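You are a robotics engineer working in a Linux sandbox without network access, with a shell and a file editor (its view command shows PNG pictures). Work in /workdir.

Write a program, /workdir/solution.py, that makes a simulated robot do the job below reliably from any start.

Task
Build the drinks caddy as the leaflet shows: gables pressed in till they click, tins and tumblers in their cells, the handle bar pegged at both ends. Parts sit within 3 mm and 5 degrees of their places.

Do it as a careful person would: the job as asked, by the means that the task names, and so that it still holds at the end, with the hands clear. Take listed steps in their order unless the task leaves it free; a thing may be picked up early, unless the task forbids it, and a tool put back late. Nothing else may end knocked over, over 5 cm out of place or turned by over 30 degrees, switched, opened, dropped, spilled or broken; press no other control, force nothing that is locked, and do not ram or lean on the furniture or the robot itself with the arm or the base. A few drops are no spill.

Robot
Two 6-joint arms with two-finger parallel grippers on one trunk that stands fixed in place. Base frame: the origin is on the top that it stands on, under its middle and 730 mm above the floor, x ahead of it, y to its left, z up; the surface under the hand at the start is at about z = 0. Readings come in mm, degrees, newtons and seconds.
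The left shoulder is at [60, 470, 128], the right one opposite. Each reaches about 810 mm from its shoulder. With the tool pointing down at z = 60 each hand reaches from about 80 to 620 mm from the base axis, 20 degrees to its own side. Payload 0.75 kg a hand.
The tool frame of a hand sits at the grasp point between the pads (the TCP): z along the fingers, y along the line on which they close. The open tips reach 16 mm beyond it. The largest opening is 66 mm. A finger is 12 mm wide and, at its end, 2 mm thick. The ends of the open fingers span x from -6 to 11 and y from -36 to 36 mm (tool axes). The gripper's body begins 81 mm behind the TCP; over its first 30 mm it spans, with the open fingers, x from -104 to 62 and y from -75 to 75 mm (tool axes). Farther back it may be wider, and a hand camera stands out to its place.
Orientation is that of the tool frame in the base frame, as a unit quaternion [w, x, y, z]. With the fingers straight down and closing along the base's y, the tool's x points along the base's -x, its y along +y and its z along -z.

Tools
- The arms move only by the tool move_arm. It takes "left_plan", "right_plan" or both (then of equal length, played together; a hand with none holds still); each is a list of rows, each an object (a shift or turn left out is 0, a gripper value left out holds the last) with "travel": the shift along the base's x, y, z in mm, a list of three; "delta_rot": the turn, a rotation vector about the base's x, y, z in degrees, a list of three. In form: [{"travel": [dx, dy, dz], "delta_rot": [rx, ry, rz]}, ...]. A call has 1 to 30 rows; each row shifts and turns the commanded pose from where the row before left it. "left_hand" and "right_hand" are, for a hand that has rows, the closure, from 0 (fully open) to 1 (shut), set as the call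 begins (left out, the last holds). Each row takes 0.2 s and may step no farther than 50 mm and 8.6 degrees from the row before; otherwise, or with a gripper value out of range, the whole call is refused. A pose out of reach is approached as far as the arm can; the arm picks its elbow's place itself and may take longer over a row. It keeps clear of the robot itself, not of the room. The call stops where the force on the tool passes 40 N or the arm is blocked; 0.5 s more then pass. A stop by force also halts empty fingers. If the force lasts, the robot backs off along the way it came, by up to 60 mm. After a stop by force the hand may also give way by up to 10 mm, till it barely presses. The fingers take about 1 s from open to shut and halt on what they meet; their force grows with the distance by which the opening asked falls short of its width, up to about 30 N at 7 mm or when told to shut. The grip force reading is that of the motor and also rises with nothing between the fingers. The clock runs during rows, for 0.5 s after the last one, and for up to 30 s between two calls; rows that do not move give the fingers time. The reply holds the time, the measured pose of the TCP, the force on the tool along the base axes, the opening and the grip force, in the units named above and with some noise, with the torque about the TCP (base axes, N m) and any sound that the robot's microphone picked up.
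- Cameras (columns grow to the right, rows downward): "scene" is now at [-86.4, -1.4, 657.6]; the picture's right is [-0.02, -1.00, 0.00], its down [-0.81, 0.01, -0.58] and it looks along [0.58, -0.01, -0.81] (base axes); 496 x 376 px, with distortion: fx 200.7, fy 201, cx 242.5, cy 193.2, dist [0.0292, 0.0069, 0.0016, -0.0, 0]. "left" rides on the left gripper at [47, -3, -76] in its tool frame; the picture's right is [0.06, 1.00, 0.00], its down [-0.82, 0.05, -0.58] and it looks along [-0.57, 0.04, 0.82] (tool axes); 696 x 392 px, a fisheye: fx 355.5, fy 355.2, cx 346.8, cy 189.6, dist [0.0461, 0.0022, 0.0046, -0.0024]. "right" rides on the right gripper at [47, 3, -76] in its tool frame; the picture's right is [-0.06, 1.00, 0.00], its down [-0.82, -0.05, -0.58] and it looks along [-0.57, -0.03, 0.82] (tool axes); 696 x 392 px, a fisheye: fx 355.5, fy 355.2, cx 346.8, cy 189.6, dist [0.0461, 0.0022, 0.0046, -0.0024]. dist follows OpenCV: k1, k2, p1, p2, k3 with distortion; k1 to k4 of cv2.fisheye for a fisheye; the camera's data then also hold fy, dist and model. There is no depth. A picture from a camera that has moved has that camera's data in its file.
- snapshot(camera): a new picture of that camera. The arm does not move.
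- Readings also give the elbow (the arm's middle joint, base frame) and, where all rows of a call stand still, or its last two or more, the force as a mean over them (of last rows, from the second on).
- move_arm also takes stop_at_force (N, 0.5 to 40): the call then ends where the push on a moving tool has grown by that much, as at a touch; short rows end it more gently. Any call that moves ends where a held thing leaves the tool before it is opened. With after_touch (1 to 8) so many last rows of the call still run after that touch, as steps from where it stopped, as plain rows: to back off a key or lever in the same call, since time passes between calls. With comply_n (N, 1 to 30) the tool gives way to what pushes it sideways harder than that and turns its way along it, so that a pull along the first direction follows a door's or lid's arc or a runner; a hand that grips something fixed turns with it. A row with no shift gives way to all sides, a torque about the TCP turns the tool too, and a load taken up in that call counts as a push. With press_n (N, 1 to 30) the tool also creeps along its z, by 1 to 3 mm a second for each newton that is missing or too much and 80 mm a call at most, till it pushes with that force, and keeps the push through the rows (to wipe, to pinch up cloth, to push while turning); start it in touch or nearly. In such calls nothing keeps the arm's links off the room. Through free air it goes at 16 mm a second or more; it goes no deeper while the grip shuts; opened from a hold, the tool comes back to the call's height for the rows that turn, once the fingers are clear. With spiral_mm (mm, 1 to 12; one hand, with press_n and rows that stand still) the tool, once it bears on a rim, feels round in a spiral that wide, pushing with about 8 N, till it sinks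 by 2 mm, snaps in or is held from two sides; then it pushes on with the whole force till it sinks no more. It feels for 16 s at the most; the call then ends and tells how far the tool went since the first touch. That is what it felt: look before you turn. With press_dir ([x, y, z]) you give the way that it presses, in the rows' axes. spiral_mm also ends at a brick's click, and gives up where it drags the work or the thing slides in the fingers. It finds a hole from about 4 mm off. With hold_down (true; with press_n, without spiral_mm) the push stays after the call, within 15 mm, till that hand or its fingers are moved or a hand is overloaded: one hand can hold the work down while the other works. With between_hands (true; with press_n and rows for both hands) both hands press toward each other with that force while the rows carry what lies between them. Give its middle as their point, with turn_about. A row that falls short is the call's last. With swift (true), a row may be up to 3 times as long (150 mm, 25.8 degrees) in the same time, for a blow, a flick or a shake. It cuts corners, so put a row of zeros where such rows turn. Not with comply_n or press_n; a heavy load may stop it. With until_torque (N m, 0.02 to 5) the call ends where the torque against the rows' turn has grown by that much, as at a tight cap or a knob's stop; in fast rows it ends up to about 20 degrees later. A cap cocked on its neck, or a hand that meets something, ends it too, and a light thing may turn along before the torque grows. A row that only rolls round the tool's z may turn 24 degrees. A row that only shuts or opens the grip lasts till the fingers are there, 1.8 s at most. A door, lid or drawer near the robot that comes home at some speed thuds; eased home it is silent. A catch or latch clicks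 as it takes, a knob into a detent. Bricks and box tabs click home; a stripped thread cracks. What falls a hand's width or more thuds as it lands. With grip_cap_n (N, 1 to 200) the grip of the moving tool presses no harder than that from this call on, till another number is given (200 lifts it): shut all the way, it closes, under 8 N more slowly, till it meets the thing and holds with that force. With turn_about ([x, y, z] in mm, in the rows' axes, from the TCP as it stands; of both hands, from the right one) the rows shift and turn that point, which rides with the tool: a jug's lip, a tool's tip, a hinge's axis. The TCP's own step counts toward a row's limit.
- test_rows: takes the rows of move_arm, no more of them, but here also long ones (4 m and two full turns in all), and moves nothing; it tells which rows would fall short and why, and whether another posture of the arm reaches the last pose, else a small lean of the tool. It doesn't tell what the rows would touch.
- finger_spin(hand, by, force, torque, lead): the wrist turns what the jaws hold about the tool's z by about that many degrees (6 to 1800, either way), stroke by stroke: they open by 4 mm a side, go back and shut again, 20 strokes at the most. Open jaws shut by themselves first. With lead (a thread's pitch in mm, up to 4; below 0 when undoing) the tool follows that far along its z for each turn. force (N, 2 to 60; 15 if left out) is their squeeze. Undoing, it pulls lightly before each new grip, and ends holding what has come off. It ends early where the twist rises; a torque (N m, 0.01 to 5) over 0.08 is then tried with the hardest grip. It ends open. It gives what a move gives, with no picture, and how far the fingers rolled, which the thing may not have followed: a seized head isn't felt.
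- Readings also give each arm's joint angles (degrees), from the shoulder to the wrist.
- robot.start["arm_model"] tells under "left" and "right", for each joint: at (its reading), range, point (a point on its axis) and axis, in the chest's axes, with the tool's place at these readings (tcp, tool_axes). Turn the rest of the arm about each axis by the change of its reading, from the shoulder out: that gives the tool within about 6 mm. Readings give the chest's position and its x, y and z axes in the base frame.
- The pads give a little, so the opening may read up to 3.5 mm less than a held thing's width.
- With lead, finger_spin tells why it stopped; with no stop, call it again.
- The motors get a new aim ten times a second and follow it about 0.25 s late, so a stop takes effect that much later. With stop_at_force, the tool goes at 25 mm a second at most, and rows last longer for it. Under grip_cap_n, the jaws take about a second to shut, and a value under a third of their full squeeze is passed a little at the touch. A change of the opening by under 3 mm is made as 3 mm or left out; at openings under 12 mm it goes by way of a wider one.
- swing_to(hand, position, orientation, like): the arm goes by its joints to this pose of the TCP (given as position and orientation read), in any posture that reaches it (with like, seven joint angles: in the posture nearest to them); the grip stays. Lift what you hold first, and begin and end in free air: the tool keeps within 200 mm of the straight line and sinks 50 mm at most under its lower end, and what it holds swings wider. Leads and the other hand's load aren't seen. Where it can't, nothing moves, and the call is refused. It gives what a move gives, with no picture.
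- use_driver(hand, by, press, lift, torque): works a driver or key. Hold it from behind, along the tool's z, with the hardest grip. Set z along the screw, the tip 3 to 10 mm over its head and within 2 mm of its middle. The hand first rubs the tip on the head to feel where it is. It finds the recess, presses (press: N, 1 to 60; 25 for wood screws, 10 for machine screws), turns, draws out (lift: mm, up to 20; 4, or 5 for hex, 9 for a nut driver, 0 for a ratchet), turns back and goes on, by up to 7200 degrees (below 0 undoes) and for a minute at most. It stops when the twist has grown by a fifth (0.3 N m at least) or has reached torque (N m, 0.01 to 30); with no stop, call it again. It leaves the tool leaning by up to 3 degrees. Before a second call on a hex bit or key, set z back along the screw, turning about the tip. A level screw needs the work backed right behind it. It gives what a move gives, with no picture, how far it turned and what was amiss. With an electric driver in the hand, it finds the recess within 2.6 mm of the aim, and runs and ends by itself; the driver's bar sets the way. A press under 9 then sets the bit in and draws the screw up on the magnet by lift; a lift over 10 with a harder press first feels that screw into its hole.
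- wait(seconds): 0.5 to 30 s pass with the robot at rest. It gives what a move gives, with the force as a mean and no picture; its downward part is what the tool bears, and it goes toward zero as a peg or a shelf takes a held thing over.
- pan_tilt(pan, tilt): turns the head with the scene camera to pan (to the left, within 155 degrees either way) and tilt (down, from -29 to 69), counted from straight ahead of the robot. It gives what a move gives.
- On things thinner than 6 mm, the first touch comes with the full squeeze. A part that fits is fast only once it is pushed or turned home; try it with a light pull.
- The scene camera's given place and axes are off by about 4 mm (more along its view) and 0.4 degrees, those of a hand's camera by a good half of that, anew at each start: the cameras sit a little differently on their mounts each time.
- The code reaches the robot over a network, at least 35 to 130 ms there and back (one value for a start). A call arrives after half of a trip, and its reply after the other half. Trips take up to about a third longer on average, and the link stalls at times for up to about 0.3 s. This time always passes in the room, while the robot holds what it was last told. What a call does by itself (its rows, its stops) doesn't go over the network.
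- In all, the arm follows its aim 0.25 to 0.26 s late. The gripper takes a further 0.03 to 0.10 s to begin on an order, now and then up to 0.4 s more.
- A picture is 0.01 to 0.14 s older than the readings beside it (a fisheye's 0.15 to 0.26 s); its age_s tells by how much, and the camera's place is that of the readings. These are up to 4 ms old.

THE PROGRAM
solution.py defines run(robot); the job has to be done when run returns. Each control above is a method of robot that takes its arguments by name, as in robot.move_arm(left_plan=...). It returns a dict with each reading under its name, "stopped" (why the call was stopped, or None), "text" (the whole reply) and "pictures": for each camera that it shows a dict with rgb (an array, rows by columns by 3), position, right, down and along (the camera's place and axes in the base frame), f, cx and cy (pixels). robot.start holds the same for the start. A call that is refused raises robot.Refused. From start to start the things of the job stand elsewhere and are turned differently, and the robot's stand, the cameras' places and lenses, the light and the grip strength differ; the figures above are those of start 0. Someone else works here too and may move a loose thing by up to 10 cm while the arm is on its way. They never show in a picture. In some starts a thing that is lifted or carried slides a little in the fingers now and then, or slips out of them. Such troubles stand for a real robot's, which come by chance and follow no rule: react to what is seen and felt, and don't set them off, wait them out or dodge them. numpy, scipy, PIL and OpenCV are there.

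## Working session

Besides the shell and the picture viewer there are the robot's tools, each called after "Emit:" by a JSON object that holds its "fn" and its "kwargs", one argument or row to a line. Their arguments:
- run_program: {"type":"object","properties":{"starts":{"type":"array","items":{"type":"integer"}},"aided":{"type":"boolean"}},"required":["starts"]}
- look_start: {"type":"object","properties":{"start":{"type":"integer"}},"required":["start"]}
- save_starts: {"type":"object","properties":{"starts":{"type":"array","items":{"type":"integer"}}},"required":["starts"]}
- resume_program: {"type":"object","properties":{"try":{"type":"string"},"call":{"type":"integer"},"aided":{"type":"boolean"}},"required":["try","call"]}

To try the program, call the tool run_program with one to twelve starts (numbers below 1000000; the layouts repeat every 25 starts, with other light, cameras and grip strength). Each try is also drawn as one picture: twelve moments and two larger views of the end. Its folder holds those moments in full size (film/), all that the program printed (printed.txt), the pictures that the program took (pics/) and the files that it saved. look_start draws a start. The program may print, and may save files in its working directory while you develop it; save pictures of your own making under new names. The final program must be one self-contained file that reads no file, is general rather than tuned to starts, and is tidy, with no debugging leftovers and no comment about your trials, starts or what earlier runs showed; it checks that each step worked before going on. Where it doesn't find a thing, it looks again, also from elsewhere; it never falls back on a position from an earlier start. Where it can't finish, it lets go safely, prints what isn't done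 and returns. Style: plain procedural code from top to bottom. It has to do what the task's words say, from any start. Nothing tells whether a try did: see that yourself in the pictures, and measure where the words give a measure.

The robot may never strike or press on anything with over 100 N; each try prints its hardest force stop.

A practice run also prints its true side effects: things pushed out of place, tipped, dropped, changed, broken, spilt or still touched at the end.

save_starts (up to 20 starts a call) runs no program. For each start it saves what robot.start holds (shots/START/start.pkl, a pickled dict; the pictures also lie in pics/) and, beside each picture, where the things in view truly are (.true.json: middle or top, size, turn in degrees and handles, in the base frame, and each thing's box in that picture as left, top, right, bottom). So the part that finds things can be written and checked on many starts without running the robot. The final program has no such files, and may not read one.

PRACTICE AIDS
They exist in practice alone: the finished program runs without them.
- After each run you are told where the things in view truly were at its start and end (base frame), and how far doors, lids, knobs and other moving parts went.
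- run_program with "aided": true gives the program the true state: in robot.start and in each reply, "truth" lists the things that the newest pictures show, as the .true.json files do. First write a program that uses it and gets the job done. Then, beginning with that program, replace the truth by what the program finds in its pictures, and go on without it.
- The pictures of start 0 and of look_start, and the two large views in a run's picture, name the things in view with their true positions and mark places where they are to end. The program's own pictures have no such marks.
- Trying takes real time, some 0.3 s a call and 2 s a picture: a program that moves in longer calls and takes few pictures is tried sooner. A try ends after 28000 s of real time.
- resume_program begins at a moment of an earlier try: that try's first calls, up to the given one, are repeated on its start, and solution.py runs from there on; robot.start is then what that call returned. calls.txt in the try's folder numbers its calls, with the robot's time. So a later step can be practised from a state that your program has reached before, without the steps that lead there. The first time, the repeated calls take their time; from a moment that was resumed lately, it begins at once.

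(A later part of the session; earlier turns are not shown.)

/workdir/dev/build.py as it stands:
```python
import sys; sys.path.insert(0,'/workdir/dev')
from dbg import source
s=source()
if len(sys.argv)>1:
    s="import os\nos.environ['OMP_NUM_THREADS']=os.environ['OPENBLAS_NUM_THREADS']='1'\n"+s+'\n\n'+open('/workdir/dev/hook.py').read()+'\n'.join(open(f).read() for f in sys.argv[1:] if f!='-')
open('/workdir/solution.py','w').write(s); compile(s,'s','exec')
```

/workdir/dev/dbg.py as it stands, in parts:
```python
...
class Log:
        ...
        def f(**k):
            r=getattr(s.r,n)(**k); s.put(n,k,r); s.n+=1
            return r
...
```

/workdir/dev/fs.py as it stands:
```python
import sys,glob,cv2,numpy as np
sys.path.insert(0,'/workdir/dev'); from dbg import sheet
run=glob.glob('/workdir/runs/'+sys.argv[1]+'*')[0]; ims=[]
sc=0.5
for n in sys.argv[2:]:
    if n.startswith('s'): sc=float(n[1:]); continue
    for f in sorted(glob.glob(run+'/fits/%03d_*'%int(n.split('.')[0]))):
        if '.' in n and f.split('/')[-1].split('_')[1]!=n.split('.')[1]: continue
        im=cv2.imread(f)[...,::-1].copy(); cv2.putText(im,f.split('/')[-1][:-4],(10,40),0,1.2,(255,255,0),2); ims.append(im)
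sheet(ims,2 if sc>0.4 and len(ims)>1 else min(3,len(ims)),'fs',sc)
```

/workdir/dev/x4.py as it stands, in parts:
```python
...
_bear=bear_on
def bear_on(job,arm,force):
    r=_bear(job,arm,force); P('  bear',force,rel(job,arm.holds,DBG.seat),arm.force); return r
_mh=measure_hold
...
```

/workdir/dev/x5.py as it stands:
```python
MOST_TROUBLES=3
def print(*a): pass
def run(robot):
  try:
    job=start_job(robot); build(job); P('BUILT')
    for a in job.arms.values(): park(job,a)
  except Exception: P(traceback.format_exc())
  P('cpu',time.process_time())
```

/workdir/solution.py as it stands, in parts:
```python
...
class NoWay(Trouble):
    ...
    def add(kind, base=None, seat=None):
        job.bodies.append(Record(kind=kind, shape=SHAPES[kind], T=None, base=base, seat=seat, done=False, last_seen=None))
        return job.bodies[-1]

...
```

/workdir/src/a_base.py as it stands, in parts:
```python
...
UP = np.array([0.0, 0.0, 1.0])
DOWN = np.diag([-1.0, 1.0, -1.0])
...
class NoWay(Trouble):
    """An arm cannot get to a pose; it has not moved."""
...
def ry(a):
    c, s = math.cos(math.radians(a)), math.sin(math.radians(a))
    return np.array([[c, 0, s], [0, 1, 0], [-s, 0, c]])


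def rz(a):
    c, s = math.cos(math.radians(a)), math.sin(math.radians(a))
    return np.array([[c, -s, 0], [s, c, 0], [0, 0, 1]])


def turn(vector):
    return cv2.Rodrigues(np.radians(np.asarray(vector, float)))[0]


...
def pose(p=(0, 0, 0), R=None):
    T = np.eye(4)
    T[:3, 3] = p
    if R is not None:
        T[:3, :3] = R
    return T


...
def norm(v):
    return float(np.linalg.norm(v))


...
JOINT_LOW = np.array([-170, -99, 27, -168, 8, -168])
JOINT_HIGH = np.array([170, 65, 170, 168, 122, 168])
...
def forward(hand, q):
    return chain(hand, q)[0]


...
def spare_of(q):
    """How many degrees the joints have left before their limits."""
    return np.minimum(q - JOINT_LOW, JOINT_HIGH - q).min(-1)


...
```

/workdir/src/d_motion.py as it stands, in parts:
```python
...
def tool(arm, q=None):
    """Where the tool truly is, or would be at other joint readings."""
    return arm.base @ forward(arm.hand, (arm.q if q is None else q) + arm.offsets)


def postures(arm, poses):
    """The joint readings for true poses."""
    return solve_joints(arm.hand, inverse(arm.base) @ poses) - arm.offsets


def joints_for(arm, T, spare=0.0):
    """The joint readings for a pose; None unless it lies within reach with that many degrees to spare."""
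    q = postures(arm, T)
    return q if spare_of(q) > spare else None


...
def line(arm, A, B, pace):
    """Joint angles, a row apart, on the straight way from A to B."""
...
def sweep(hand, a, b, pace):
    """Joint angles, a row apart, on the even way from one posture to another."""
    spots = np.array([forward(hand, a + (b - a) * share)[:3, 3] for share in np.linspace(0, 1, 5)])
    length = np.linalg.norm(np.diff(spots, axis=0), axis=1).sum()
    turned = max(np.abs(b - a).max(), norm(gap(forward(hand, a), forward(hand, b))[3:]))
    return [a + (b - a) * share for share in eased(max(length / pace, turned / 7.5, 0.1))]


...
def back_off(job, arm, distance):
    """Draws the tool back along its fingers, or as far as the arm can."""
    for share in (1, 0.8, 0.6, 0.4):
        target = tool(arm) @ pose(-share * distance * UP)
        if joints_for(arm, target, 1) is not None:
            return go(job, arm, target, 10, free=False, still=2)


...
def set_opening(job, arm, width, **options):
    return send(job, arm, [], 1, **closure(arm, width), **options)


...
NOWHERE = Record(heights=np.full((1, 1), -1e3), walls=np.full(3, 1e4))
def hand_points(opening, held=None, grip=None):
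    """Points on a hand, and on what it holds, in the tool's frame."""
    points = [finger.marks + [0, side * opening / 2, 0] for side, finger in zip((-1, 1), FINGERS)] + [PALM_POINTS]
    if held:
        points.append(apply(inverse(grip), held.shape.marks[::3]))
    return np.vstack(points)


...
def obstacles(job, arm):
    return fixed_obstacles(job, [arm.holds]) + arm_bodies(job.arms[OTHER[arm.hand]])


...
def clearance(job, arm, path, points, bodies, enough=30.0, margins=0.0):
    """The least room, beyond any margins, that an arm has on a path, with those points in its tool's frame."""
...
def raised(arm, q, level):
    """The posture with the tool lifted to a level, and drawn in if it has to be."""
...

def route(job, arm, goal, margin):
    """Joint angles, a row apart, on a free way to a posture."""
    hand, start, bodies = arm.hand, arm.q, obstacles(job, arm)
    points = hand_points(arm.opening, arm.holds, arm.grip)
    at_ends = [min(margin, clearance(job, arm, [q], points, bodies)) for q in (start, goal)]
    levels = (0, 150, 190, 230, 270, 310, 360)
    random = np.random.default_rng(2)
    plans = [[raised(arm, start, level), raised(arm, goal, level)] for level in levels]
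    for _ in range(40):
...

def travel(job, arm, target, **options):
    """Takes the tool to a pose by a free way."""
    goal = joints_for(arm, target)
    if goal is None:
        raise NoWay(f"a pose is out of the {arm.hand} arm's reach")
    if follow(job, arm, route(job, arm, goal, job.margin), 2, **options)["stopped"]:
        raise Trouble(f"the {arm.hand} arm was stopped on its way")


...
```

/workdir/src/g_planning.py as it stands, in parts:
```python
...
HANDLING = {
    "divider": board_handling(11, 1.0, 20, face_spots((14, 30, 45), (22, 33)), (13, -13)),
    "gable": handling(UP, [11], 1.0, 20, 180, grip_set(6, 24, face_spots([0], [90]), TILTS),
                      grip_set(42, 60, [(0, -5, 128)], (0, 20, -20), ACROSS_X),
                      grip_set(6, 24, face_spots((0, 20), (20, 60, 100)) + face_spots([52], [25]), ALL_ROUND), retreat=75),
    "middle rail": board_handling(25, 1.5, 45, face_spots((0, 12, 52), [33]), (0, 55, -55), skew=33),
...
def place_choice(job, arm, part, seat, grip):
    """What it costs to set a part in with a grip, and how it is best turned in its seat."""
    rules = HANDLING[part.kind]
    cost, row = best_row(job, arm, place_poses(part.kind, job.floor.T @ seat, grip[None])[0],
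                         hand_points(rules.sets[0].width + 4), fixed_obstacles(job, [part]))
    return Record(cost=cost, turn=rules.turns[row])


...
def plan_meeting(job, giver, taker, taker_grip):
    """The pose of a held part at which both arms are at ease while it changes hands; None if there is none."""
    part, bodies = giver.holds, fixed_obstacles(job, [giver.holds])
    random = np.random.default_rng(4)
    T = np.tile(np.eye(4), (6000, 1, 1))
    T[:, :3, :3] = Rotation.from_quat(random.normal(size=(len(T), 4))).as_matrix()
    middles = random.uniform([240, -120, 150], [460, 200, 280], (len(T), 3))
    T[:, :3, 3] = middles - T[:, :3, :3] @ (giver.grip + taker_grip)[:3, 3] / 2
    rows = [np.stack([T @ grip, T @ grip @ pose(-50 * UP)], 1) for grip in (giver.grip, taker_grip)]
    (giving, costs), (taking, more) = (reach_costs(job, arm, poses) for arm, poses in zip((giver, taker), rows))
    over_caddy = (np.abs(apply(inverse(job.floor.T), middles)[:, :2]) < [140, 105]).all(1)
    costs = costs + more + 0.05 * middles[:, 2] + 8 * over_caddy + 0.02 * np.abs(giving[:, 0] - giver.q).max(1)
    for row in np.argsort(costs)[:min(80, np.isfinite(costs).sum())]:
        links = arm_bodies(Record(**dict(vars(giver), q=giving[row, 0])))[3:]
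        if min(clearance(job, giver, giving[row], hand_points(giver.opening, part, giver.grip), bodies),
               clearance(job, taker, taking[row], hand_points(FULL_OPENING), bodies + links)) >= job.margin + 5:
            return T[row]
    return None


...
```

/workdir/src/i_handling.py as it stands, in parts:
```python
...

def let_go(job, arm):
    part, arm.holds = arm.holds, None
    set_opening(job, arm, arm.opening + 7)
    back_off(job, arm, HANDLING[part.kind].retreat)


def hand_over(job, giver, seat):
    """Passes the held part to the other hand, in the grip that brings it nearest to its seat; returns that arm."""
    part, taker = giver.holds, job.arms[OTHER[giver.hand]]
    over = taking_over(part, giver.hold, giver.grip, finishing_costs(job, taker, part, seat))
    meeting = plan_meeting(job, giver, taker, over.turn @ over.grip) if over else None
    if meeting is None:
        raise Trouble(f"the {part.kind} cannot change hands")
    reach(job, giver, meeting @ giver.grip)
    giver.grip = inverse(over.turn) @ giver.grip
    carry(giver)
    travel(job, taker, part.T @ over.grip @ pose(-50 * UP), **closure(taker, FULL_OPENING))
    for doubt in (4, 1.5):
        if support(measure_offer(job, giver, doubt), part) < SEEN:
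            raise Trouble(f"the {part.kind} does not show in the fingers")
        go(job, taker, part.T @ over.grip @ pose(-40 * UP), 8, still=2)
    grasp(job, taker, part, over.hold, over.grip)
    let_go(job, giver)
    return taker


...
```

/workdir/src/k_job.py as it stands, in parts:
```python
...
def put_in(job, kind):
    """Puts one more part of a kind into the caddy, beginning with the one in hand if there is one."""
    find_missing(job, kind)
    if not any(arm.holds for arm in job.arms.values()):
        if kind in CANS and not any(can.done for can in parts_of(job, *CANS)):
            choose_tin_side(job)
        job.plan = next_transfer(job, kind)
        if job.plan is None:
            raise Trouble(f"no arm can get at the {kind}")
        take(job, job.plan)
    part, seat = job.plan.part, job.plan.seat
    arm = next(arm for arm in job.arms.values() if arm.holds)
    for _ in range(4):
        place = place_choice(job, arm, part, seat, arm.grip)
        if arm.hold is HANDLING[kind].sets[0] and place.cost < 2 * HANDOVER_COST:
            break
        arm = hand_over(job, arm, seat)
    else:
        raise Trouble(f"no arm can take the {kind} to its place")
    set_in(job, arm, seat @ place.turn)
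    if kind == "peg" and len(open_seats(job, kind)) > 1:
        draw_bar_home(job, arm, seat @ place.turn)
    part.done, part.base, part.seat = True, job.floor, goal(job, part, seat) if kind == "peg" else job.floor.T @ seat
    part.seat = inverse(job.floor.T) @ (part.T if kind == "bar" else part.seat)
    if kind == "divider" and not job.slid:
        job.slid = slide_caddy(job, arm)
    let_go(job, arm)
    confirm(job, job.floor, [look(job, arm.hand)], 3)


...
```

Emit:
{"fn": "run_program", "kwargs": {
  "starts": [26,40,44,5]
}}

```text
start 26: the program crashed; ended at 28 s after 13 calls; force stops 0; side effects: none; picture: runs/022_start26/film.png
truly, at the start (base frame, mm): caddy floor middle [256.0, 7.0, 6.0], turned -158.0 degrees; divider middle [228.0, 238.0, 41.0], turned -102.0 degrees; side rail middle [126.0, -258.0, 35.0], turned -92.0 degrees; handle peg middle [381.0, -292.0, 26.0], turned 34.0 degrees; divider middle [219.0, 194.0, 41.0], turned -102.0 degrees; side rail middle [171.0, -259.0, 35.0], turned -92.0 degrees; handle peg middle [265.0, -292.0, 40.0], turned 88.0 degrees; middle rail middle [216.0, -260.0, 35.0], turned -92.0 degrees; handle bar middle [452.0, -31.0, 8.0], turned -99.0 degrees; orange powder tin middle [462.0, 298.0, 44.0], turned 59.0 degrees; steel tumbler middle [401.0, -212.0, 42.0], turned 91.0 degrees; lemon powder tin middle [403.0, 210.0, 44.0], turned -41.0 degrees; steel tumbler middle [445.0, -287.0, 42.0], turned 0.0 degrees; berry powder tin middle [350.0, 415.0, 44.0], turned 18.0 degrees; steel tumbler middle [539.0, -355.0, 42.0], turned -4.0 degrees; gable middle [246.0, 326.0, 89.0], turned -102.0 degrees
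truly, at the end (base frame, mm): caddy floor middle [256.0, 7.0, 6.0], turned -158.0 degrees; divider middle [228.0, 238.0, 41.0], turned -102.0 degrees; side rail middle [126.0, -258.0, 35.0], turned -92.0 degrees; handle peg middle [381.0, -292.0, 26.0], turned 34.0 degrees; divider middle [219.0, 194.0, 41.0], turned -102.0 degrees; side rail middle [171.0, -259.0, 35.0], turned -92.0 degrees; handle peg middle [265.0, -292.0, 40.0], turned 88.0 degrees; middle rail middle [216.0, -260.0, 35.0], turned -92.0 degrees; handle bar middle [452.0, -31.0, 8.0], turned -99.0 degrees; orange powder tin middle [462.0, 298.0, 44.0], turned 59.0 degrees; steel tumbler middle [401.0, -212.0, 42.0], turned 91.0 degrees; lemon powder tin middle [403.0, 210.0, 44.0], turned -41.0 degrees; steel tumbler middle [445.0, -287.0, 42.0], turned 0.0 degrees; berry powder tin middle [350.0, 415.0, 44.0], turned 18.0 degrees; steel tumbler middle [539.0, -355.0, 42.0], turned -4.0 degrees; gable middle [246.0, 326.0, 89.0], turned -102.0 degrees
Traceback (most recent call last):
  File "solution.py", line 2276, in run
    job=start_job(robot); build(job); P('BUILT')
  File "solution.py", line 2268, in start_job
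    job=new_job(robot); prepare(job); P('walls',job.walls,[(b.kind[:6],None if b.T is None else b.T[:3,3].round()) for b in job.bodies if b.base is None])
                        ~~~~~~~^^^^^
  File "solution.py", line 2104, in prepare
    calibrate(job)
    ~~~~~~~~~^^^^^
  File "solution.py", line 1199, in calibrate
    tips = sight_fingertips(arm, view) if taken < 2 else None
           ~~~~~~~~~~~~~~~~^^^^^^^^^^^
  File "solution.py", line 1136, in sight_fingertips
    result = fit([bare], tips, tips, [error], (20, 5, 3))
  File "solution.py", line 2210, in g
    P('fit',DBG.n,who,' '.join('%s:%d'%(b.kind[:2],100*support(r,b)) for b in bodies),'err %.1f'%np.abs(r.errors).max(),'firm %.2f'%getattr(r,'firmness',0))
    ~^^^^^^^^^^^^^^^^^^^^^^^^^^^^^^^^^^^^^^^^^^^^^^^^^^^^^^^^^^^^^^^^^^^^^^^^^^^^^^^^^^^^^^^^^^^^^^^^^^^^^^^^^^^^^^^^^^^^^^^^^^^^^^^^^^^^^^^^^^^^^^^^^^^^^^^
  File "solution.py", line 2192, in P
    with open('log.txt','a') as f: print('[%d %.0f]'%(DBG.job.robot.n,DBG.t),*a,file=f)
                                   ~~~~~^^^^^^^^^^^^^^^^^^^^^^^^^^^^^^^^^^^^^^^^^^^^^^^
TypeError: print() got an unexpected keyword argument 'file'

During handling of the above exception, another exception occurred:

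Traceback (most recent call last):
  File "solution.py", line 2278, in run
    except Exception: P(traceback.format_exc())
                      ~^^^^^^^^^^^^^^^^^^^^^^^^
  File "solution.py", line 2192, in P
    with open('log.txt','a') as f: print('[%d %.0f]'%(DBG.job.robot.n,DBG.t),*a,file=f)
                                   ~~~~~^^^^^^^^^^^^^^^^^^^^^^^^^^^^^^^^^^^^^^^^^^^^^^^
TypeError: print() got an unexpected keyword argument 'file'

start 40: the program crashed; ended at 26 s after 13 calls; force stops 0; side effects: none; picture: runs/022_start40/film.png
truly, at the start (base frame, mm): caddy floor middle [224.0, 25.0, 6.0], turned -4.0 degrees; divider middle [252.0, 248.0, 41.0], turned -110.0 degrees; side rail middle [152.0, -266.0, 35.0], turned -74.0 degrees; handle peg middle [278.0, -199.0, 40.0], turned 106.0 degrees; divider middle [237.0, 205.0, 41.0], turned -110.0 degrees; side rail middle [195.0, -254.0, 35.0], turned -74.0 degrees; handle peg middle [295.0, -257.0, 40.0], turned 106.0 degrees; middle rail middle [239.0, -241.0, 35.0], turned -74.0 degrees; handle bar middle [485.0, 25.0, 8.0], turned -86.0 degrees; orange powder tin middle [496.0, 292.0, 44.0], turned 3.0 degrees; steel tumbler middle [408.0, -73.0, 42.0], turned -168.0 degrees; lemon powder tin middle [404.0, 159.0, 44.0], turned 118.0 degrees; steel tumbler middle [435.0, -210.0, 42.0], turned -94.0 degrees; berry powder tin middle [453.0, 408.0, 44.0], turned -135.0 degrees; steel tumbler middle [567.0, -328.0, 42.0], turned -70.0 degrees; gable middle [283.0, 332.0, 89.0], turned -110.0 degrees
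truly, at the end (base frame, mm): caddy floor middle [224.0, 25.0, 6.0], turned -4.0 degrees; divider middle [252.0, 248.0, 41.0], turned -110.0 degrees; side rail middle [152.0, -266.0, 35.0], turned -74.0 degrees; handle peg middle [278.0, -199.0, 40.0], turned 106.0 degrees; divider middle [237.0, 205.0, 41.0], turned -110.0 degrees; side rail middle [195.0, -254.0, 35.0], turned -74.0 degrees; handle peg middle [295.0, -257.0, 40.0], turned 106.0 degrees; middle rail middle [239.0, -241.0, 35.0], turned -74.0 degrees; handle bar middle [485.0, 25.0, 8.0], turned -86.0 degrees; orange powder tin middle [496.0, 292.0, 44.0], turned 3.0 degrees; steel tumbler middle [408.0, -73.0, 42.0], turned -168.0 degrees; lemon powder tin middle [404.0, 159.0, 44.0], turned 118.0 degrees; steel tumbler middle [435.0, -210.0, 42.0], turned -94.0 degrees; berry powder tin middle [453.0, 408.0, 44.0], turned -135.0 degrees; steel tumbler middle [567.0, -328.0, 42.0], turned -70.0 degrees; gable middle [283.0, 332.0, 89.0], turned -110.0 degrees
Traceback (most recent call last):
  File "solution.py", line 2276, in run
    job=start_job(robot); build(job); P('BUILT')
  File "solution.py", line 2268, in start_job
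    job=new_job(robot); prepare(job); P('walls',job.walls,[(b.kind[:6],None if b.T is None else b.T[:3,3].round()) for b in job.bodies if b.base is None])
                        ~~~~~~~^^^^^
  File "solution.py", line 2104, in prepare
    calibrate(job)
    ~~~~~~~~~^^^^^
  File "solution.py", line 1199, in calibrate
    tips = sight_fingertips(arm, view) if taken < 2 else None
           ~~~~~~~~~~~~~~~~^^^^^^^^^^^
  File "solution.py", line 1136, in sight_fingertips
    result = fit([bare], tips, tips, [error], (20, 5, 3))
  File "solution.py", line 2210, in g
    P('fit',DBG.n,who,' '.join('%s:%d'%(b.kind[:2],100*support(r,b)) for b in bodies),'err %.1f'%np.abs(r.errors).max(),'firm %.2f'%getattr(r,'firmness',0))
    ~^^^^^^^^^^^^^^^^^^^^^^^^^^^^^^^^^^^^^^^^^^^^^^^^^^^^^^^^^^^^^^^^^^^^^^^^^^^^^^^^^^^^^^^^^^^^^^^^^^^^^^^^^^^^^^^^^^^^^^^^^^^^^^^^^^^^^^^^^^^^^^^^^^^^^^^
  File "solution.py", line 2192, in P
    with open('log.txt','a') as f: print('[%d %.0f]'%(DBG.job.robot.n,DBG.t),*a,file=f)
                                   ~~~~~^^^^^^^^^^^^^^^^^^^^^^^^^^^^^^^^^^^^^^^^^^^^^^^
TypeError: print() got an unexpected keyword argument 'file'

During handling of the above exception, another exception occurred:

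Traceback (most recent call last):
  File "solution.py", line 2278, in run
    except Exception: P(traceback.format_exc())
                      ~^^^^^^^^^^^^^^^^^^^^^^^^
  File "solution.py", line 2192, in P
    with open('log.txt','a') as f: print('[%d %.0f]'%(DBG.job.robot.n,DBG.t),*a,file=f)
                                   ~~~~~^^^^^^^^^^^^^^^^^^^^^^^^^^^^^^^^^^^^^^^^^^^^^^^
TypeError: print() got an unexpected keyword argument 'file'

start 44: the program crashed; ended at 27 s after 13 calls; force stops 0; side effects: none; picture: runs/022_start44/film.png
truly, at the start (base frame, mm): caddy floor middle [223.0, 91.0, 6.0], turned -117.0 degrees; divider middle [247.0, 356.0, 41.0], turned -113.0 degrees; side rail middle [160.0, -257.0, 35.0], turned -64.0 degrees; handle peg middle [375.0, -21.0, 26.0], turned 157.0 degrees; divider middle [229.0, 315.0, 41.0], turned -113.0 degrees; side rail middle [201.0, -238.0, 35.0], turned -64.0 degrees; handle peg middle [299.0, -223.0, 40.0], turned 116.0 degrees; middle rail middle [241.0, -218.0, 35.0], turned -64.0 degrees; handle bar middle [429.0, 72.0, 8.0], turned -99.0 degrees; orange powder tin middle [481.0, 380.0, 44.0], turned 4.0 degrees; steel tumbler middle [451.0, -98.0, 42.0], turned 88.0 degrees; lemon powder tin middle [458.0, 282.0, 44.0], turned -149.0 degrees; steel tumbler middle [431.0, -201.0, 42.0], turned 98.0 degrees; berry powder tin middle [432.0, 468.0, 44.0], turned -78.0 degrees; steel tumbler middle [513.0, -249.0, 42.0], turned -105.0 degrees; gable middle [282.0, 439.0, 89.0], turned -113.0 degrees
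truly, at the end (base frame, mm): caddy floor middle [223.0, 91.0, 6.0], turned -117.0 degrees; divider middle [247.0, 356.0, 41.0], turned -113.0 degrees; side rail middle [160.0, -257.0, 35.0], turned -64.0 degrees; handle peg middle [375.0, -21.0, 26.0], turned 157.0 degrees; divider middle [229.0, 315.0, 41.0], turned -113.0 degrees; side rail middle [201.0, -238.0, 35.0], turned -64.0 degrees; handle peg middle [299.0, -223.0, 40.0], turned 116.0 degrees; middle rail middle [241.0, -218.0, 35.0], turned -64.0 degrees; handle bar middle [429.0, 72.0, 8.0], turned -99.0 degrees; orange powder tin middle [481.0, 380.0, 44.0], turned 4.0 degrees; steel tumbler middle [451.0, -98.0, 42.0], turned 88.0 degrees; lemon powder tin middle [458.0, 282.0, 44.0], turned -149.0 degrees; steel tumbler middle [431.0, -201.0, 42.0], turned 98.0 degrees; berry powder tin middle [432.0, 468.0, 44.0], turned -78.0 degrees; steel tumbler middle [513.0, -249.0, 42.0], turned -105.0 degrees; gable middle [282.0, 439.0, 89.0], turned -113.0 degrees
Traceback (most recent call last):
  File "solution.py", line 2276, in run
    job=start_job(robot); build(job); P('BUILT')
  File "solution.py", line 2268, in start_job
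    job=new_job(robot); prepare(job); P('walls',job.walls,[(b.kind[:6],None if b.T is None else b.T[:3,3].round()) for b in job.bodies if b.base is None])
                        ~~~~~~~^^^^^
  File "solution.py", line 2104, in prepare
    calibrate(job)
    ~~~~~~~~~^^^^^
  File "solution.py", line 1199, in calibrate
    tips = sight_fingertips(arm, view) if taken < 2 else None
           ~~~~~~~~~~~~~~~~^^^^^^^^^^^
  File "solution.py", line 1136, in sight_fingertips
    result = fit([bare], tips, tips, [error], (20, 5, 3))
  File "solution.py", line 2210, in g
    P('fit',DBG.n,who,' '.join('%s:%d'%(b.kind[:2],100*support(r,b)) for b in bodies),'err %.1f'%np.abs(r.errors).max(),'firm %.2f'%getattr(r,'firmness',0))
    ~^^^^^^^^^^^^^^^^^^^^^^^^^^^^^^^^^^^^^^^^^^^^^^^^^^^^^^^^^^^^^^^^^^^^^^^^^^^^^^^^^^^^^^^^^^^^^^^^^^^^^^^^^^^^^^^^^^^^^^^^^^^^^^^^^^^^^^^^^^^^^^^^^^^^^^^
  File "solution.py", line 2192, in P
    with open('log.txt','a') as f: print('[%d %.0f]'%(DBG.job.robot.n,DBG.t),*a,file=f)
                                   ~~~~~^^^^^^^^^^^^^^^^^^^^^^^^^^^^^^^^^^^^^^^^^^^^^^^
TypeError: print() got an unexpected keyword argument 'file'

During handling of the above exception, another exception occurred:

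Traceback (most recent call last):
  File "solution.py", line 2278, in run
    except Exception: P(traceback.format_exc())
                      ~^^^^^^^^^^^^^^^^^^^^^^^^
  File "solution.py", line 2192, in P
    with open('log.txt','a') as f: print('[%d %.0f]'%(DBG.job.robot.n,DBG.t),*a,file=f)
                                   ~~~~~^^^^^^^^^^^^^^^^^^^^^^^^^^^^^^^^^^^^^^^^^^^^^^^
TypeError: print() got an unexpected keyword argument 'file'

start 5: the program crashed; ended at 27 s after 13 calls; force stops 0; side effects: none; picture: runs/022_start5/film.png
truly, at the start (base frame, mm): caddy floor middle [263.0, 2.0, 6.0], turned 1.0 degrees; divider middle [165.0, 247.0, 41.0], turned -66.0 degrees; side rail middle [210.0, -261.0, 35.0], turned -97.0 degrees; handle peg middle [352.0, -249.0, 40.0], turned 83.0 degrees; divider middle [184.0, 206.0, 41.0], turned -66.0 degrees; side rail middle [254.0, -267.0, 35.0], turned -97.0 degrees; handle peg middle [305.0, -403.0, 26.0], turned 176.0 degrees; middle rail middle [299.0, -272.0, 35.0], turned -97.0 degrees; handle bar middle [418.0, -42.0, 8.0], turned -95.0 degrees; orange powder tin middle [330.0, 212.0, 44.0], turned -76.0 degrees; steel tumbler middle [491.0, -187.0, 42.0], turned 90.0 degrees; lemon powder tin middle [407.0, 221.0, 44.0], turned -96.0 degrees; steel tumbler middle [496.0, -278.0, 42.0], turned -127.0 degrees; berry powder tin middle [407.0, 324.0, 44.0], turned -31.0 degrees; steel tumbler middle [461.0, -449.0, 42.0], turned -74.0 degrees; gable middle [128.0, 329.0, 89.0], turned -66.0 degrees
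truly, at the end (base frame, mm): caddy floor middle [263.0, 2.0, 6.0], turned 1.0 degrees; divider middle [165.0, 247.0, 41.0], turned -66.0 degrees; side rail middle [210.0, -261.0, 35.0], turned -97.0 degrees; handle peg middle [352.0, -249.0, 40.0], turned 83.0 degrees; divider middle [184.0, 206.0, 41.0], turned -66.0 degrees; side rail middle [254.0, -267.0, 35.0], turned -97.0 degrees; handle peg middle [305.0, -403.0, 26.0], turned 176.0 degrees; middle rail middle [299.0, -272.0, 35.0], turned -97.0 degrees; handle bar middle [418.0, -42.0, 8.0], turned -95.0 degrees; orange powder tin middle [330.0, 212.0, 44.0], turned -76.0 degrees; steel tumbler middle [491.0, -187.0, 42.0], turned 90.0 degrees; lemon powder tin middle [407.0, 221.0, 44.0], turned -96.0 degrees; steel tumbler middle [496.0, -278.0, 42.0], turned -127.0 degrees; berry powder tin middle [407.0, 324.0, 44.0], turned -31.0 degrees; steel tumbler middle [461.0, -449.0, 42.0], turned -74.0 degrees; gable middle [128.0, 329.0, 89.0], turned -66.0 degrees
Traceback (most recent call last):
  File "solution.py", line 2276, in run
    job=start_job(robot); build(job); P('BUILT')
  File "solution.py", line 2268, in start_job
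    job=new_job(robot); prepare(job); P('walls',job.walls,[(b.kind[:6],None if b.T is None else b.T[:3,3].round()) for b in job.bodies if b.base is None])
                        ~~~~~~~^^^^^
  File "solution.py", line 2104, in prepare
    calibrate(job)
    ~~~~~~~~~^^^^^
  File "solution.py", line 1199, in calibrate
    tips = sight_fingertips(arm, view) if taken < 2 else None
           ~~~~~~~~~~~~~~~~^^^^^^^^^^^
  File "solution.py", line 1136, in sight_fingertips
    result = fit([bare], tips, tips, [error], (20, 5, 3))
  File "solution.py", line 2210, in g
    P('fit',DBG.n,who,' '.join('%s:%d'%(b.kind[:2],100*support(r,b)) for b in bodies),'err %.1f'%np.abs(r.errors).max(),'firm %.2f'%getattr(r,'firmness',0))
    ~^^^^^^^^^^^^^^^^^^^^^^^^^^^^^^^^^^^^^^^^^^^^^^^^^^^^^^^^^^^^^^^^^^^^^^^^^^^^^^^^^^^^^^^^^^^^^^^^^^^^^^^^^^^^^^^^^^^^^^^^^^^^^^^^^^^^^^^^^^^^^^^^^^^^^^^
  File "solution.py", line 2192, in P
    with open('log.txt','a') as f: print('[%d %.0f]'%(DBG.job.robot.n,DBG.t),*a,file=f)
                                   ~~~~~^^^^^^^^^^^^^^^^^^^^^^^^^^^^^^^^^^^^^^^^^^^^^^^
TypeError: print() got an unexpected keyword argument 'file'

During handling of the above exception, another exception occurred:

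Traceback (most recent call last):
  File "solution.py", line 2278, in run
    except Exception: P(traceback.format_exc())
                      ~^^^^^^^^^^^^^^^^^^^^^^^^
  File "solution.py", line 2192, in P
    with open('log.txt','a') as f: print('[%d %.0f]'%(DBG.job.robot.n,DBG.t),*a,file=f)
                                   ~~~~~^^^^^^^^^^^^^^^^^^^^^^^^^^^^^^^^^^^^^^^^^^^^^^^
TypeError: print() got an unexpected keyword argument 'file'
```

```bash
cd /workdir && rm -rf runs/022_* && sed -i '/^def print/d' dev/x5.py && python dev/build.py dev/x5.py && cat > dev/lint.py <<'EOF'
import ast,builtins,sys
src=open('/workdir/solution.py').read(); t=ast.parse(src)
import symtable
top=symtable.symtable(src,'s','exec'); g={s.get_name() for s in top.get_symbols() if s.is_assigned() or s.is_imported() or s.is_namespace()}|set(dir(builtins))
used=set()
def walk(tb):
    for s in tb.get_symbols():
        if s.is_global() and s.is_referenced():
            used.add(s.get_name())
            if s.get_name() not in g: print('undefined',s.get_name(),tb.get_name(),tb.get_lineno())
    for c in tb.get_children(): walk(c)
walk(top)
print('unused',sorted(n for n in g-set(dir(builtins))-used if n!='run'))
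print('long',[i+1 for i,l in enumerate(src.split('\n')) if len(l)>130][:20] if len(sys.argv)>1 else '')
EOF
python dev/lint.py
```

```text
unused ['FINGER', 'FINGERTIP']
long 
```

Emit:
{"fn": "run_program", "kwargs": {
  "starts": [40]
}}

```text
start 40: the program ran to its end; ended at 333 s after 166 calls; force stops 0; side effects: caddy gable1 is still touched; picture: runs/023_start40/film.png
truly, at the start (base frame, mm): caddy floor middle [224.0, 25.0, 6.0], turned -4.0 degrees; divider middle [252.0, 248.0, 41.0], turned -110.0 degrees; side rail middle [152.0, -266.0, 35.0], turned -74.0 degrees; handle peg middle [278.0, -199.0, 40.0], turned 106.0 degrees; divider middle [237.0, 205.0, 41.0], turned -110.0 degrees; side rail middle [195.0, -254.0, 35.0], turned -74.0 degrees; handle peg middle [295.0, -257.0, 40.0], turned 106.0 degrees; middle rail middle [239.0, -241.0, 35.0], turned -74.0 degrees; handle bar middle [485.0, 25.0, 8.0], turned -86.0 degrees; orange powder tin middle [496.0, 292.0, 44.0], turned 3.0 degrees; steel tumbler middle [408.0, -73.0, 42.0], turned -168.0 degrees; lemon powder tin middle [404.0, 159.0, 44.0], turned 118.0 degrees; steel tumbler middle [435.0, -210.0, 42.0], turned -94.0 degrees; berry powder tin middle [453.0, 408.0, 44.0], turned -135.0 degrees; steel tumbler middle [567.0, -328.0, 42.0], turned -70.0 degrees; gable middle [283.0, 332.0, 89.0], turned -110.0 degrees
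truly, at the end (base frame, mm): caddy floor middle [209.0, 19.0, 6.0], turned 59.0 degrees; divider middle [227.0, 48.0, 32.0], turned 59.0 degrees; side rail middle [152.0, -266.0, 35.0], turned -74.0 degrees; handle peg middle [278.0, -199.0, 40.0], turned 106.0 degrees; divider middle [192.0, -9.0, 32.0], turned -121.0 degrees; side rail middle [195.0, -254.0, 35.0], turned -74.0 degrees; handle peg middle [295.0, -257.0, 40.0], turned 106.0 degrees; middle rail middle [239.0, -241.0, 35.0], turned -74.0 degrees; handle bar middle [485.0, 25.0, 8.0], turned -86.0 degrees; orange powder tin middle [496.0, 292.0, 44.0], turned 3.0 degrees; steel tumbler middle [408.0, -73.0, 42.0], turned -168.0 degrees; lemon powder tin middle [404.0, 159.0, 44.0], turned 118.0 degrees; steel tumbler middle [435.0, -210.0, 42.0], turned -94.0 degrees; berry powder tin middle [453.0, 408.0, 44.0], turned -135.0 degrees; steel tumbler middle [567.0, -328.0, 42.0], turned -70.0 degrees; gable middle [261.0, 104.0, 80.0], turned -121.0 degrees
Trying again: the right arm finds no free way.
Trying again: the right arm finds no free way.
Trying again: the right arm finds no free way.
```

```bash
cd /workdir && ./lg 023 "patch" 8; ./lg 023 "==== gable" 90 | tail -62
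```

```text
[48 107] patch [304 -247 25] peg (([296., -257., 46]), ([-0.04, -0.04, 1 ]))
[52 121] patch [285 -185 25] peg (([280., -198., 40]), ([-0.06, -0.01, 1 ]))
[52 121] walls [770 610 880] [('floor', ([225., 25., 14])), ('plate ', ([265., 272., 1])), ('rail r', ([235., -244., 1])), ('bar', ([488., 76., 8])), ('orange', ([506., 2
[52 121] left [-0.15 -0.21 0.24 0.87 -0.49 -0.86] [2.34 -1.33 1.1 -0.01 0.2 -0.22] [-0 1.46 0.13 0.05 0.08 -0.01 0.13 1.02 0.31 0.08 0.21 0.12 -0.05 -0.86 -1.58 0.38 0.12
[52 121] right [0.02 -0.43 0.14 0.21 -0.79 2.62] [-0.54 -0.52 3.19 -0.04 0.09 0.04] [-0.02 1.25 0.32 -0.04 0.13 0.02 0.12 1.05 0.35 0.08 0.2 0.12 -0.05 -0.39 -1.35 -0.07 
[52 121] checkpoint 52
[52 121] ==== divider
[54 132] fit 19 confirm pl:35 di:68 di:78 ga:77 ga:64 err 1.8 firm 0.58
[110 230] ==== gable
[113 239] fit 31 confirm pl:40 ga:89 ga:78 err 0.7 firm 0.58
[115 242] fit 32 confirm pl:30 ga:74 ga:83 err 0.6 firm 0.39
[126 266] fit 33 measure_hold fl:89 di:69 di:63 ga:83 err 1.3 firm 0.50
[130 268] fit 34 measure_hold fl:89 di:73 di:64 ga:83 err 1.7 firm 0.45
[134 275] KEY heard snap
[136 275] fit 35 measure_hold fl:81 di:73 di:69 ga:85 err 1.1 firm 0.12
[139 282] fit 36 confirm fl:81 di:67 di:57 ga:80 err 0.5 firm 0.48
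[139 282] after [('gab', ([-0 , -0.1, -0 ]))] [211 20 59]
[139 282] checkpoint 139
[139 282] ==== gable
[141 286] fit 37 confirm pl:44 ga:85 err 1.0 firm 0.54
[143 291] fit 38 confirm pl:33 ga:70 err 0.9 firm 0.25
[149 302] handover from left
[155 318] fit 39 measure_offer ga:72 err 0.4 firm 0.44
[158 320] fit 40 measure_offer ga:85 err 0.5 firm 0.15
[166 333] TROUBLE gable the right arm finds no free way ['set_in', 'arrive', 'reach', 'travel']
[166 333] checkpoint 166
[166 333] ==== gable
[166 333] TROUBLE gable the right arm finds no free way ['set_in', 'arrive', 'reach', 'travel']
[166 333] checkpoint 166
[166 333] ==== gable
[166 333] TROUBLE gable the right arm finds no free way ['set_in', 'arrive', 'reach', 'travel']
[166 333] checkpoint 166
[166 333] ==== gable
[166 333] TROUBLE gable the right arm finds no free way ['set_in', 'arrive', 'reach', 'travel']
[166 333] checkpoint 166
[166 333] Traceback (most recent call last):
 File "solution.py", line 1091, in reach
 travel(job, arm, target, **options)
 File "solution.py", line 1019, in travel
 if follow(job, arm, route(job, arm, goal, job.margin), 2, **options)["stopped"]:
 File "solution.py", line 1011, in route
 raise NoWay(f"the {hand} arm finds no free way")
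<run_path>.NoWay: the right arm finds no free way

During handling of the above exception, another exception occurred:

Traceback (most recent call last):
 File "solution.py", line 2275, in run
 job=start_job(robot); build(job); P('BUILT')
 File "solution.py", line 2166, in build
 put_in(job, kinds[0])
 File "solution.py", line 2225, in put_in
 try: _put(job,kind)
 File "solution.py", line 2150, in put_in
 set_in(job, arm, seat @ place.turn)
 File "solution.py", line 2024, in set_in
 arrive(job, arm, seat)
 File "solution.py", line 1958, in arrive
 reach(job, arm, goal(job, part, seat) @ rules.arrival @ grip)
 File "solution.py", line 1094, in reach
 travel(job, arm, target, **options)
 File "solution.py", line 1019, in travel
 if follow(job, arm, route(job, arm, goal, job.margin), 2, **options)["stopped"]:
 File "solution.py", line 1011, in route
 raise NoWay(f"the {hand} arm finds no free way")
<run_path>.NoWay: the right arm finds no free way

[166 333] cpu 77.365980918
```

```bash
cd /workdir && export OMP_NUM_THREADS=1 OPENBLAS_NUM_THREADS=1; sed -n '/^def rel/,/^def run/p' dev/x4.py | grep -v "^def run" | sed -e 's/def bear_on(job,arm,force)/def bear_on(job,arm,q,force)/' -e 's/_bear(job,arm,force)/_bear(job,arm,q,force)/' >> dev/hook.py
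cat >> dev/ov.py <<'EOF'
_cp=cp
def cp(f):
    import glob
    j=_cp(glob.glob('/workdir/runs/'+f.replace('/','*/')+'.pkl')[0][14:-4])
    for a in j.arms.values():
        if a.holds: a.hold=HANDLING[a.holds.kind].sets[a.hold]
    return j
def why(job,arm,q,points=None):
    points=hand_points(arm.opening,arm.holds,arm.grip) if points is None else points
    r=[(round(clearance(NOWHERE,arm,[q],points,[b]),1),b.kind) for b in obstacles(job,arm)]+[(round(clearance(job,arm,[q],points,[]),1),'room')]
    return sorted(r)[:3]
EOF
cat > dev/t1.py <<'EOF'
from ov import *
job=cp('023/cp_166')
for a in job.arms.values(): print(a.hand,a.q,tool(a)[:3,3],tool(a)[:3,2],a.opening,why(job,a,a.q))
a=job.arms['right']; p=a.holds; pl=place_choice(job,a,p,job.plan.seat,a.grip); print(pl.cost,a.grip)
g=postures(a,job.floor.T@job.plan.seat@pl.turn@HANDLING['gable'].arrival@a.grip); print(g,why(job,a,g))
l=job.arms['left']; home=pose([290,420,330],rz(-10)@ry(-15)@DOWN)
try: route(job,l,postures(l,home),15); print('ok')
except NoWay as e: print(e)
EOF
cd dev; python t1.py
```

```text
left [-76.35  44.26  59.88  73.18  87.76  95.32] [372.16  -9.04 174.68] [ 0.93  0.24 -0.28] 12.3 [(np.float64(4.6), 'palm'), (30.0, 'bar'), (30.0, 'berry tin')]
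right [ 56.12  21.8   69.08 -26.13  51.41  59.93] [445.48 -17.19 242.09] [ 0.63  0.33 -0.7 ] 5.0 [(np.float64(1.2), 'palm'), (np.float64(20.4), 'finger'), (np.float64(20.4), 'finger')]
4.353773661983709 [[ -1.     0.    -0.     1.7 ]
 [  0.     1.     0.     0.  ]
 [  0.     0.    -1.   100.93]
 [  0.     0.     0.     1.  ]]
[ 76.1   12.82  89.74  -0.56  78.54 104.61] [(np.float64(-54.7), 'link'), (np.float64(-40.1), 'palm'), (np.float64(20.0), 'floor')]
the left arm finds no free way
```

```bash
cd /workdir && python dev/fs.py 023 40 s0.5
```

```text
(no output)
```

View /workdir/v/fs.png

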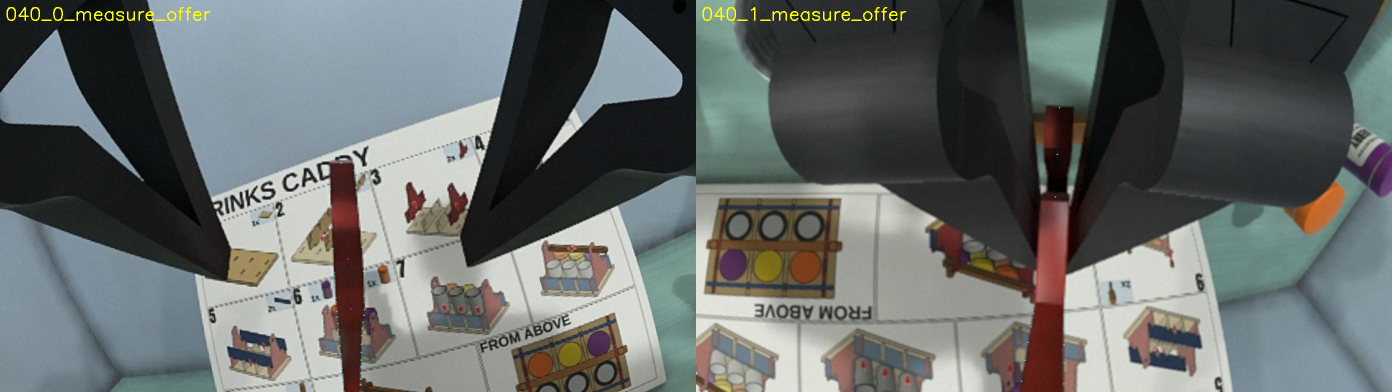

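```bash
cd /workdir && export OMP_NUM_THREADS=1 OPENBLAS_NUM_THREADS=1; cat > dev/ed.py <<'EOF'
def sub(f,a,b,n=1):
    f=[x for x in __import__('os').listdir('/workdir/src') if x.startswith(f)][0]
    s=open('/workdir/src/'+f).read(); assert s.count(a)>=1,(f,a); open('/workdir/src/'+f,'w').write(s.replace(a,b) if n==0 else s.replace(a,b,n))
def cut(f,a,b,new):
    """replace from marker a up to (not including) marker b"""
    f=[x for x in __import__('os').listdir('/workdir/src') if x.startswith(f)][0]
    s=open('/workdir/src/'+f).read(); i=s.index(a); j=len(s) if b is None else s.index(b,i+1); open('/workdir/src/'+f,'w').write(s[:i]+new+s[j:])
EOF
cd dev; python - <<'EOF'
from ed import *
cut('d','def route(job','def travel(','''def detours(arm, start, goal):
    """Lists of postures by way of which an arm may get to a goal, the plainest first."""
    levels = (0, 150, 190, 230, 270, 310, 360)
    random = np.random.default_rng(2)
    backed = [q for back in (60, 120) if (q := joints_for(arm, tool(arm, start) @ pose(-back * UP), 3)) is not None]
    for level in levels:
        yield [raised(arm, start, level), raised(arm, goal, level)]
    for q, level in itertools.product(backed, levels[::2]):
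        yield [q, raised(arm, q, level), raised(arm, goal, level)]
    for _ in range(50):
        middle = ((start + goal) / 2 + random.normal(size=6) * [25, 15, 15, 15, 15, 30]).clip(JOINT_LOW + 8, JOINT_HIGH - 8)
        stops = [raised(arm, q, random.choice(levels)) for q in (start, middle, goal)]
        yield [random.choice(stops[:1] + backed)] + stops[1:]


def rows_through(arm, stops, pace):
    """Joint angles, a row apart, through some postures. The first and the last stretch are straight."""
    path = stops[:1]
    for number, (a, b) in enumerate(zip(stops, stops[1:])):
        if np.abs(b - a).max() > 0.01:
            straight = number in (0, len(stops) - 2) and min(spare_of(a), spare_of(b)) > 1
            path += line(arm, tool(arm, a), tool(arm, b), pace) if straight else sweep(arm.hand, a, b, pace)
    return path


def route(job, arm, goal, margin):
    """Joint angles, a row apart, on a free way to a posture."""
    start, bodies, points = arm.q, obstacles(job, arm), hand_points(arm.opening, arm.holds, arm.grip)
    at_ends = [min(margin, clearance(job, arm, [q], points, bodies)) for q in (start, goal)]
    for wanted in (margin, margin / 3) if min(at_ends) > -12 or at_ends[1] > -3 else ():
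        for detour in detours(arm, start, goal):
            with contextlib.suppress(NoWay):
                path = rows_through(arm, [start, *detour, goal], 18)
                spots = np.array([forward(arm.hand, q)[:3, 3] for q in path])
                needs = [room - 1 + 0.3 * np.maximum(0, np.linalg.norm(spots - spots[end], axis=1) - 70)
                         for room, end in zip(at_ends, (0, -1))]
                if clearance(job, arm, path, points, bodies, 1, np.minimum(wanted, np.minimum(*needs))) >= 0:
                    return rows_through(arm, [start, *detour, goal], 34 if arm.holds else 44)
    raise NoWay(f"the {arm.hand} arm finds no free way")


''')
sub('d','''    for wanted in (margin, margin / 3) if min(at_ends) > -12 or at_ends[1] > -3 else ():''','''    for wanted in (margin, margin / 3) if at_ends[1] > -13 else ():''')
sub('g','''rows = [np.stack([T @ grip, T @ grip @ pose(-50 * UP)], 1) for grip in (giver.grip, taker_grip)]''','''rows = [np.stack([T @ grip, T @ grip @ pose(-back * UP)], 1) for grip, back in ((giver.grip, 90), (taker_grip, 50))]''')
sub('i','''def let_go(job, arm):
    part, arm.holds = arm.holds, None
    set_opening(job, arm, arm.opening + 7)
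    back_off(job, arm, HANDLING[part.kind].retreat)''','''def let_go(job, arm, retreat):
    arm.holds = None
    set_opening(job, arm, arm.opening + 7)
    back_off(job, arm, retreat)''')
sub('i','let_go(job, giver)','let_go(job, giver, 90)')
sub('k','let_go(job, arm)','let_go(job, arm, HANDLING[kind].retreat)')
EOF
python t1.py | tail -1; cd ..; python dev/build.py dev/x5.py; python dev/lint.py; echo /workdir/runs/023_start40/cp_166.pkl > dev/resume.txt
```

```text
ok
unused ['FINGER', 'FINGERTIP']
long 
```

Emit:
{"fn": "resume_program", "kwargs": {
  "try": "023_start40",
  "call": 166
}}

```text
start 40: the program ran to its end; ended at 478 s after 76 calls; force stops 0; side effects: caddy spine is still touched; picture: runs/024_start40/film.png
truly, at the start (base frame, mm): caddy floor middle [224.0, 25.0, 6.0], turned -4.0 degrees; divider middle [252.0, 248.0, 41.0], turned -110.0 degrees; side rail middle [152.0, -266.0, 35.0], turned -74.0 degrees; handle peg middle [278.0, -199.0, 40.0], turned 106.0 degrees; divider middle [237.0, 205.0, 41.0], turned -110.0 degrees; side rail middle [195.0, -254.0, 35.0], turned -74.0 degrees; handle peg middle [295.0, -257.0, 40.0], turned 106.0 degrees; middle rail middle [239.0, -241.0, 35.0], turned -74.0 degrees; handle bar middle [485.0, 25.0, 8.0], turned -86.0 degrees; orange powder tin middle [496.0, 292.0, 44.0], turned 3.0 degrees; steel tumbler middle [408.0, -73.0, 42.0], turned -168.0 degrees; lemon powder tin middle [404.0, 159.0, 44.0], turned 118.0 degrees; steel tumbler middle [435.0, -210.0, 42.0], turned -94.0 degrees; berry powder tin middle [453.0, 408.0, 44.0], turned -135.0 degrees; steel tumbler middle [567.0, -328.0, 42.0], turned -70.0 degrees; gable middle [283.0, 332.0, 89.0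], turned -110.0 degrees
truly, at the end (base frame, mm): caddy floor middle [209.0, 19.0, 6.0], turned 59.0 degrees; divider middle [226.0, 48.0, 32.0], turned 59.0 degrees; side rail middle [152.0, -266.0, 35.0], turned -74.0 degrees; handle peg middle [278.0, -199.0, 40.0], turned 106.0 degrees; divider middle [192.0, -9.0, 32.0], turned -121.0 degrees; side rail middle [195.0, -254.0, 35.0], turned -74.0 degrees; handle peg middle [295.0, -257.0, 40.0], turned 106.0 degrees; middle rail middle [207.0, 19.0, 107.0], turned -88.0 degrees; handle bar middle [485.0, 25.0, 8.0], turned -86.0 degrees; orange powder tin middle [496.0, 292.0, 44.0], turned 3.0 degrees; steel tumbler middle [408.0, -73.0, 42.0], turned -168.0 degrees; lemon powder tin middle [404.0, 159.0, 44.0], turned 118.0 degrees; steel tumbler middle [435.0, -210.0, 42.0], turned -94.0 degrees; berry powder tin middle [453.0, 408.0, 44.0], turned -135.0 degrees; steel tumbler middle [567.0, -328.0, 42.0], turned -70.0 degrees; gable middle [261.0, 105.0, 80.0], turned -121.0 degrees
Trying again: the middle rail does not go home.
Trying again: the left camera finds no place to look from.
Trying again: the left camera finds no place to look from.
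```

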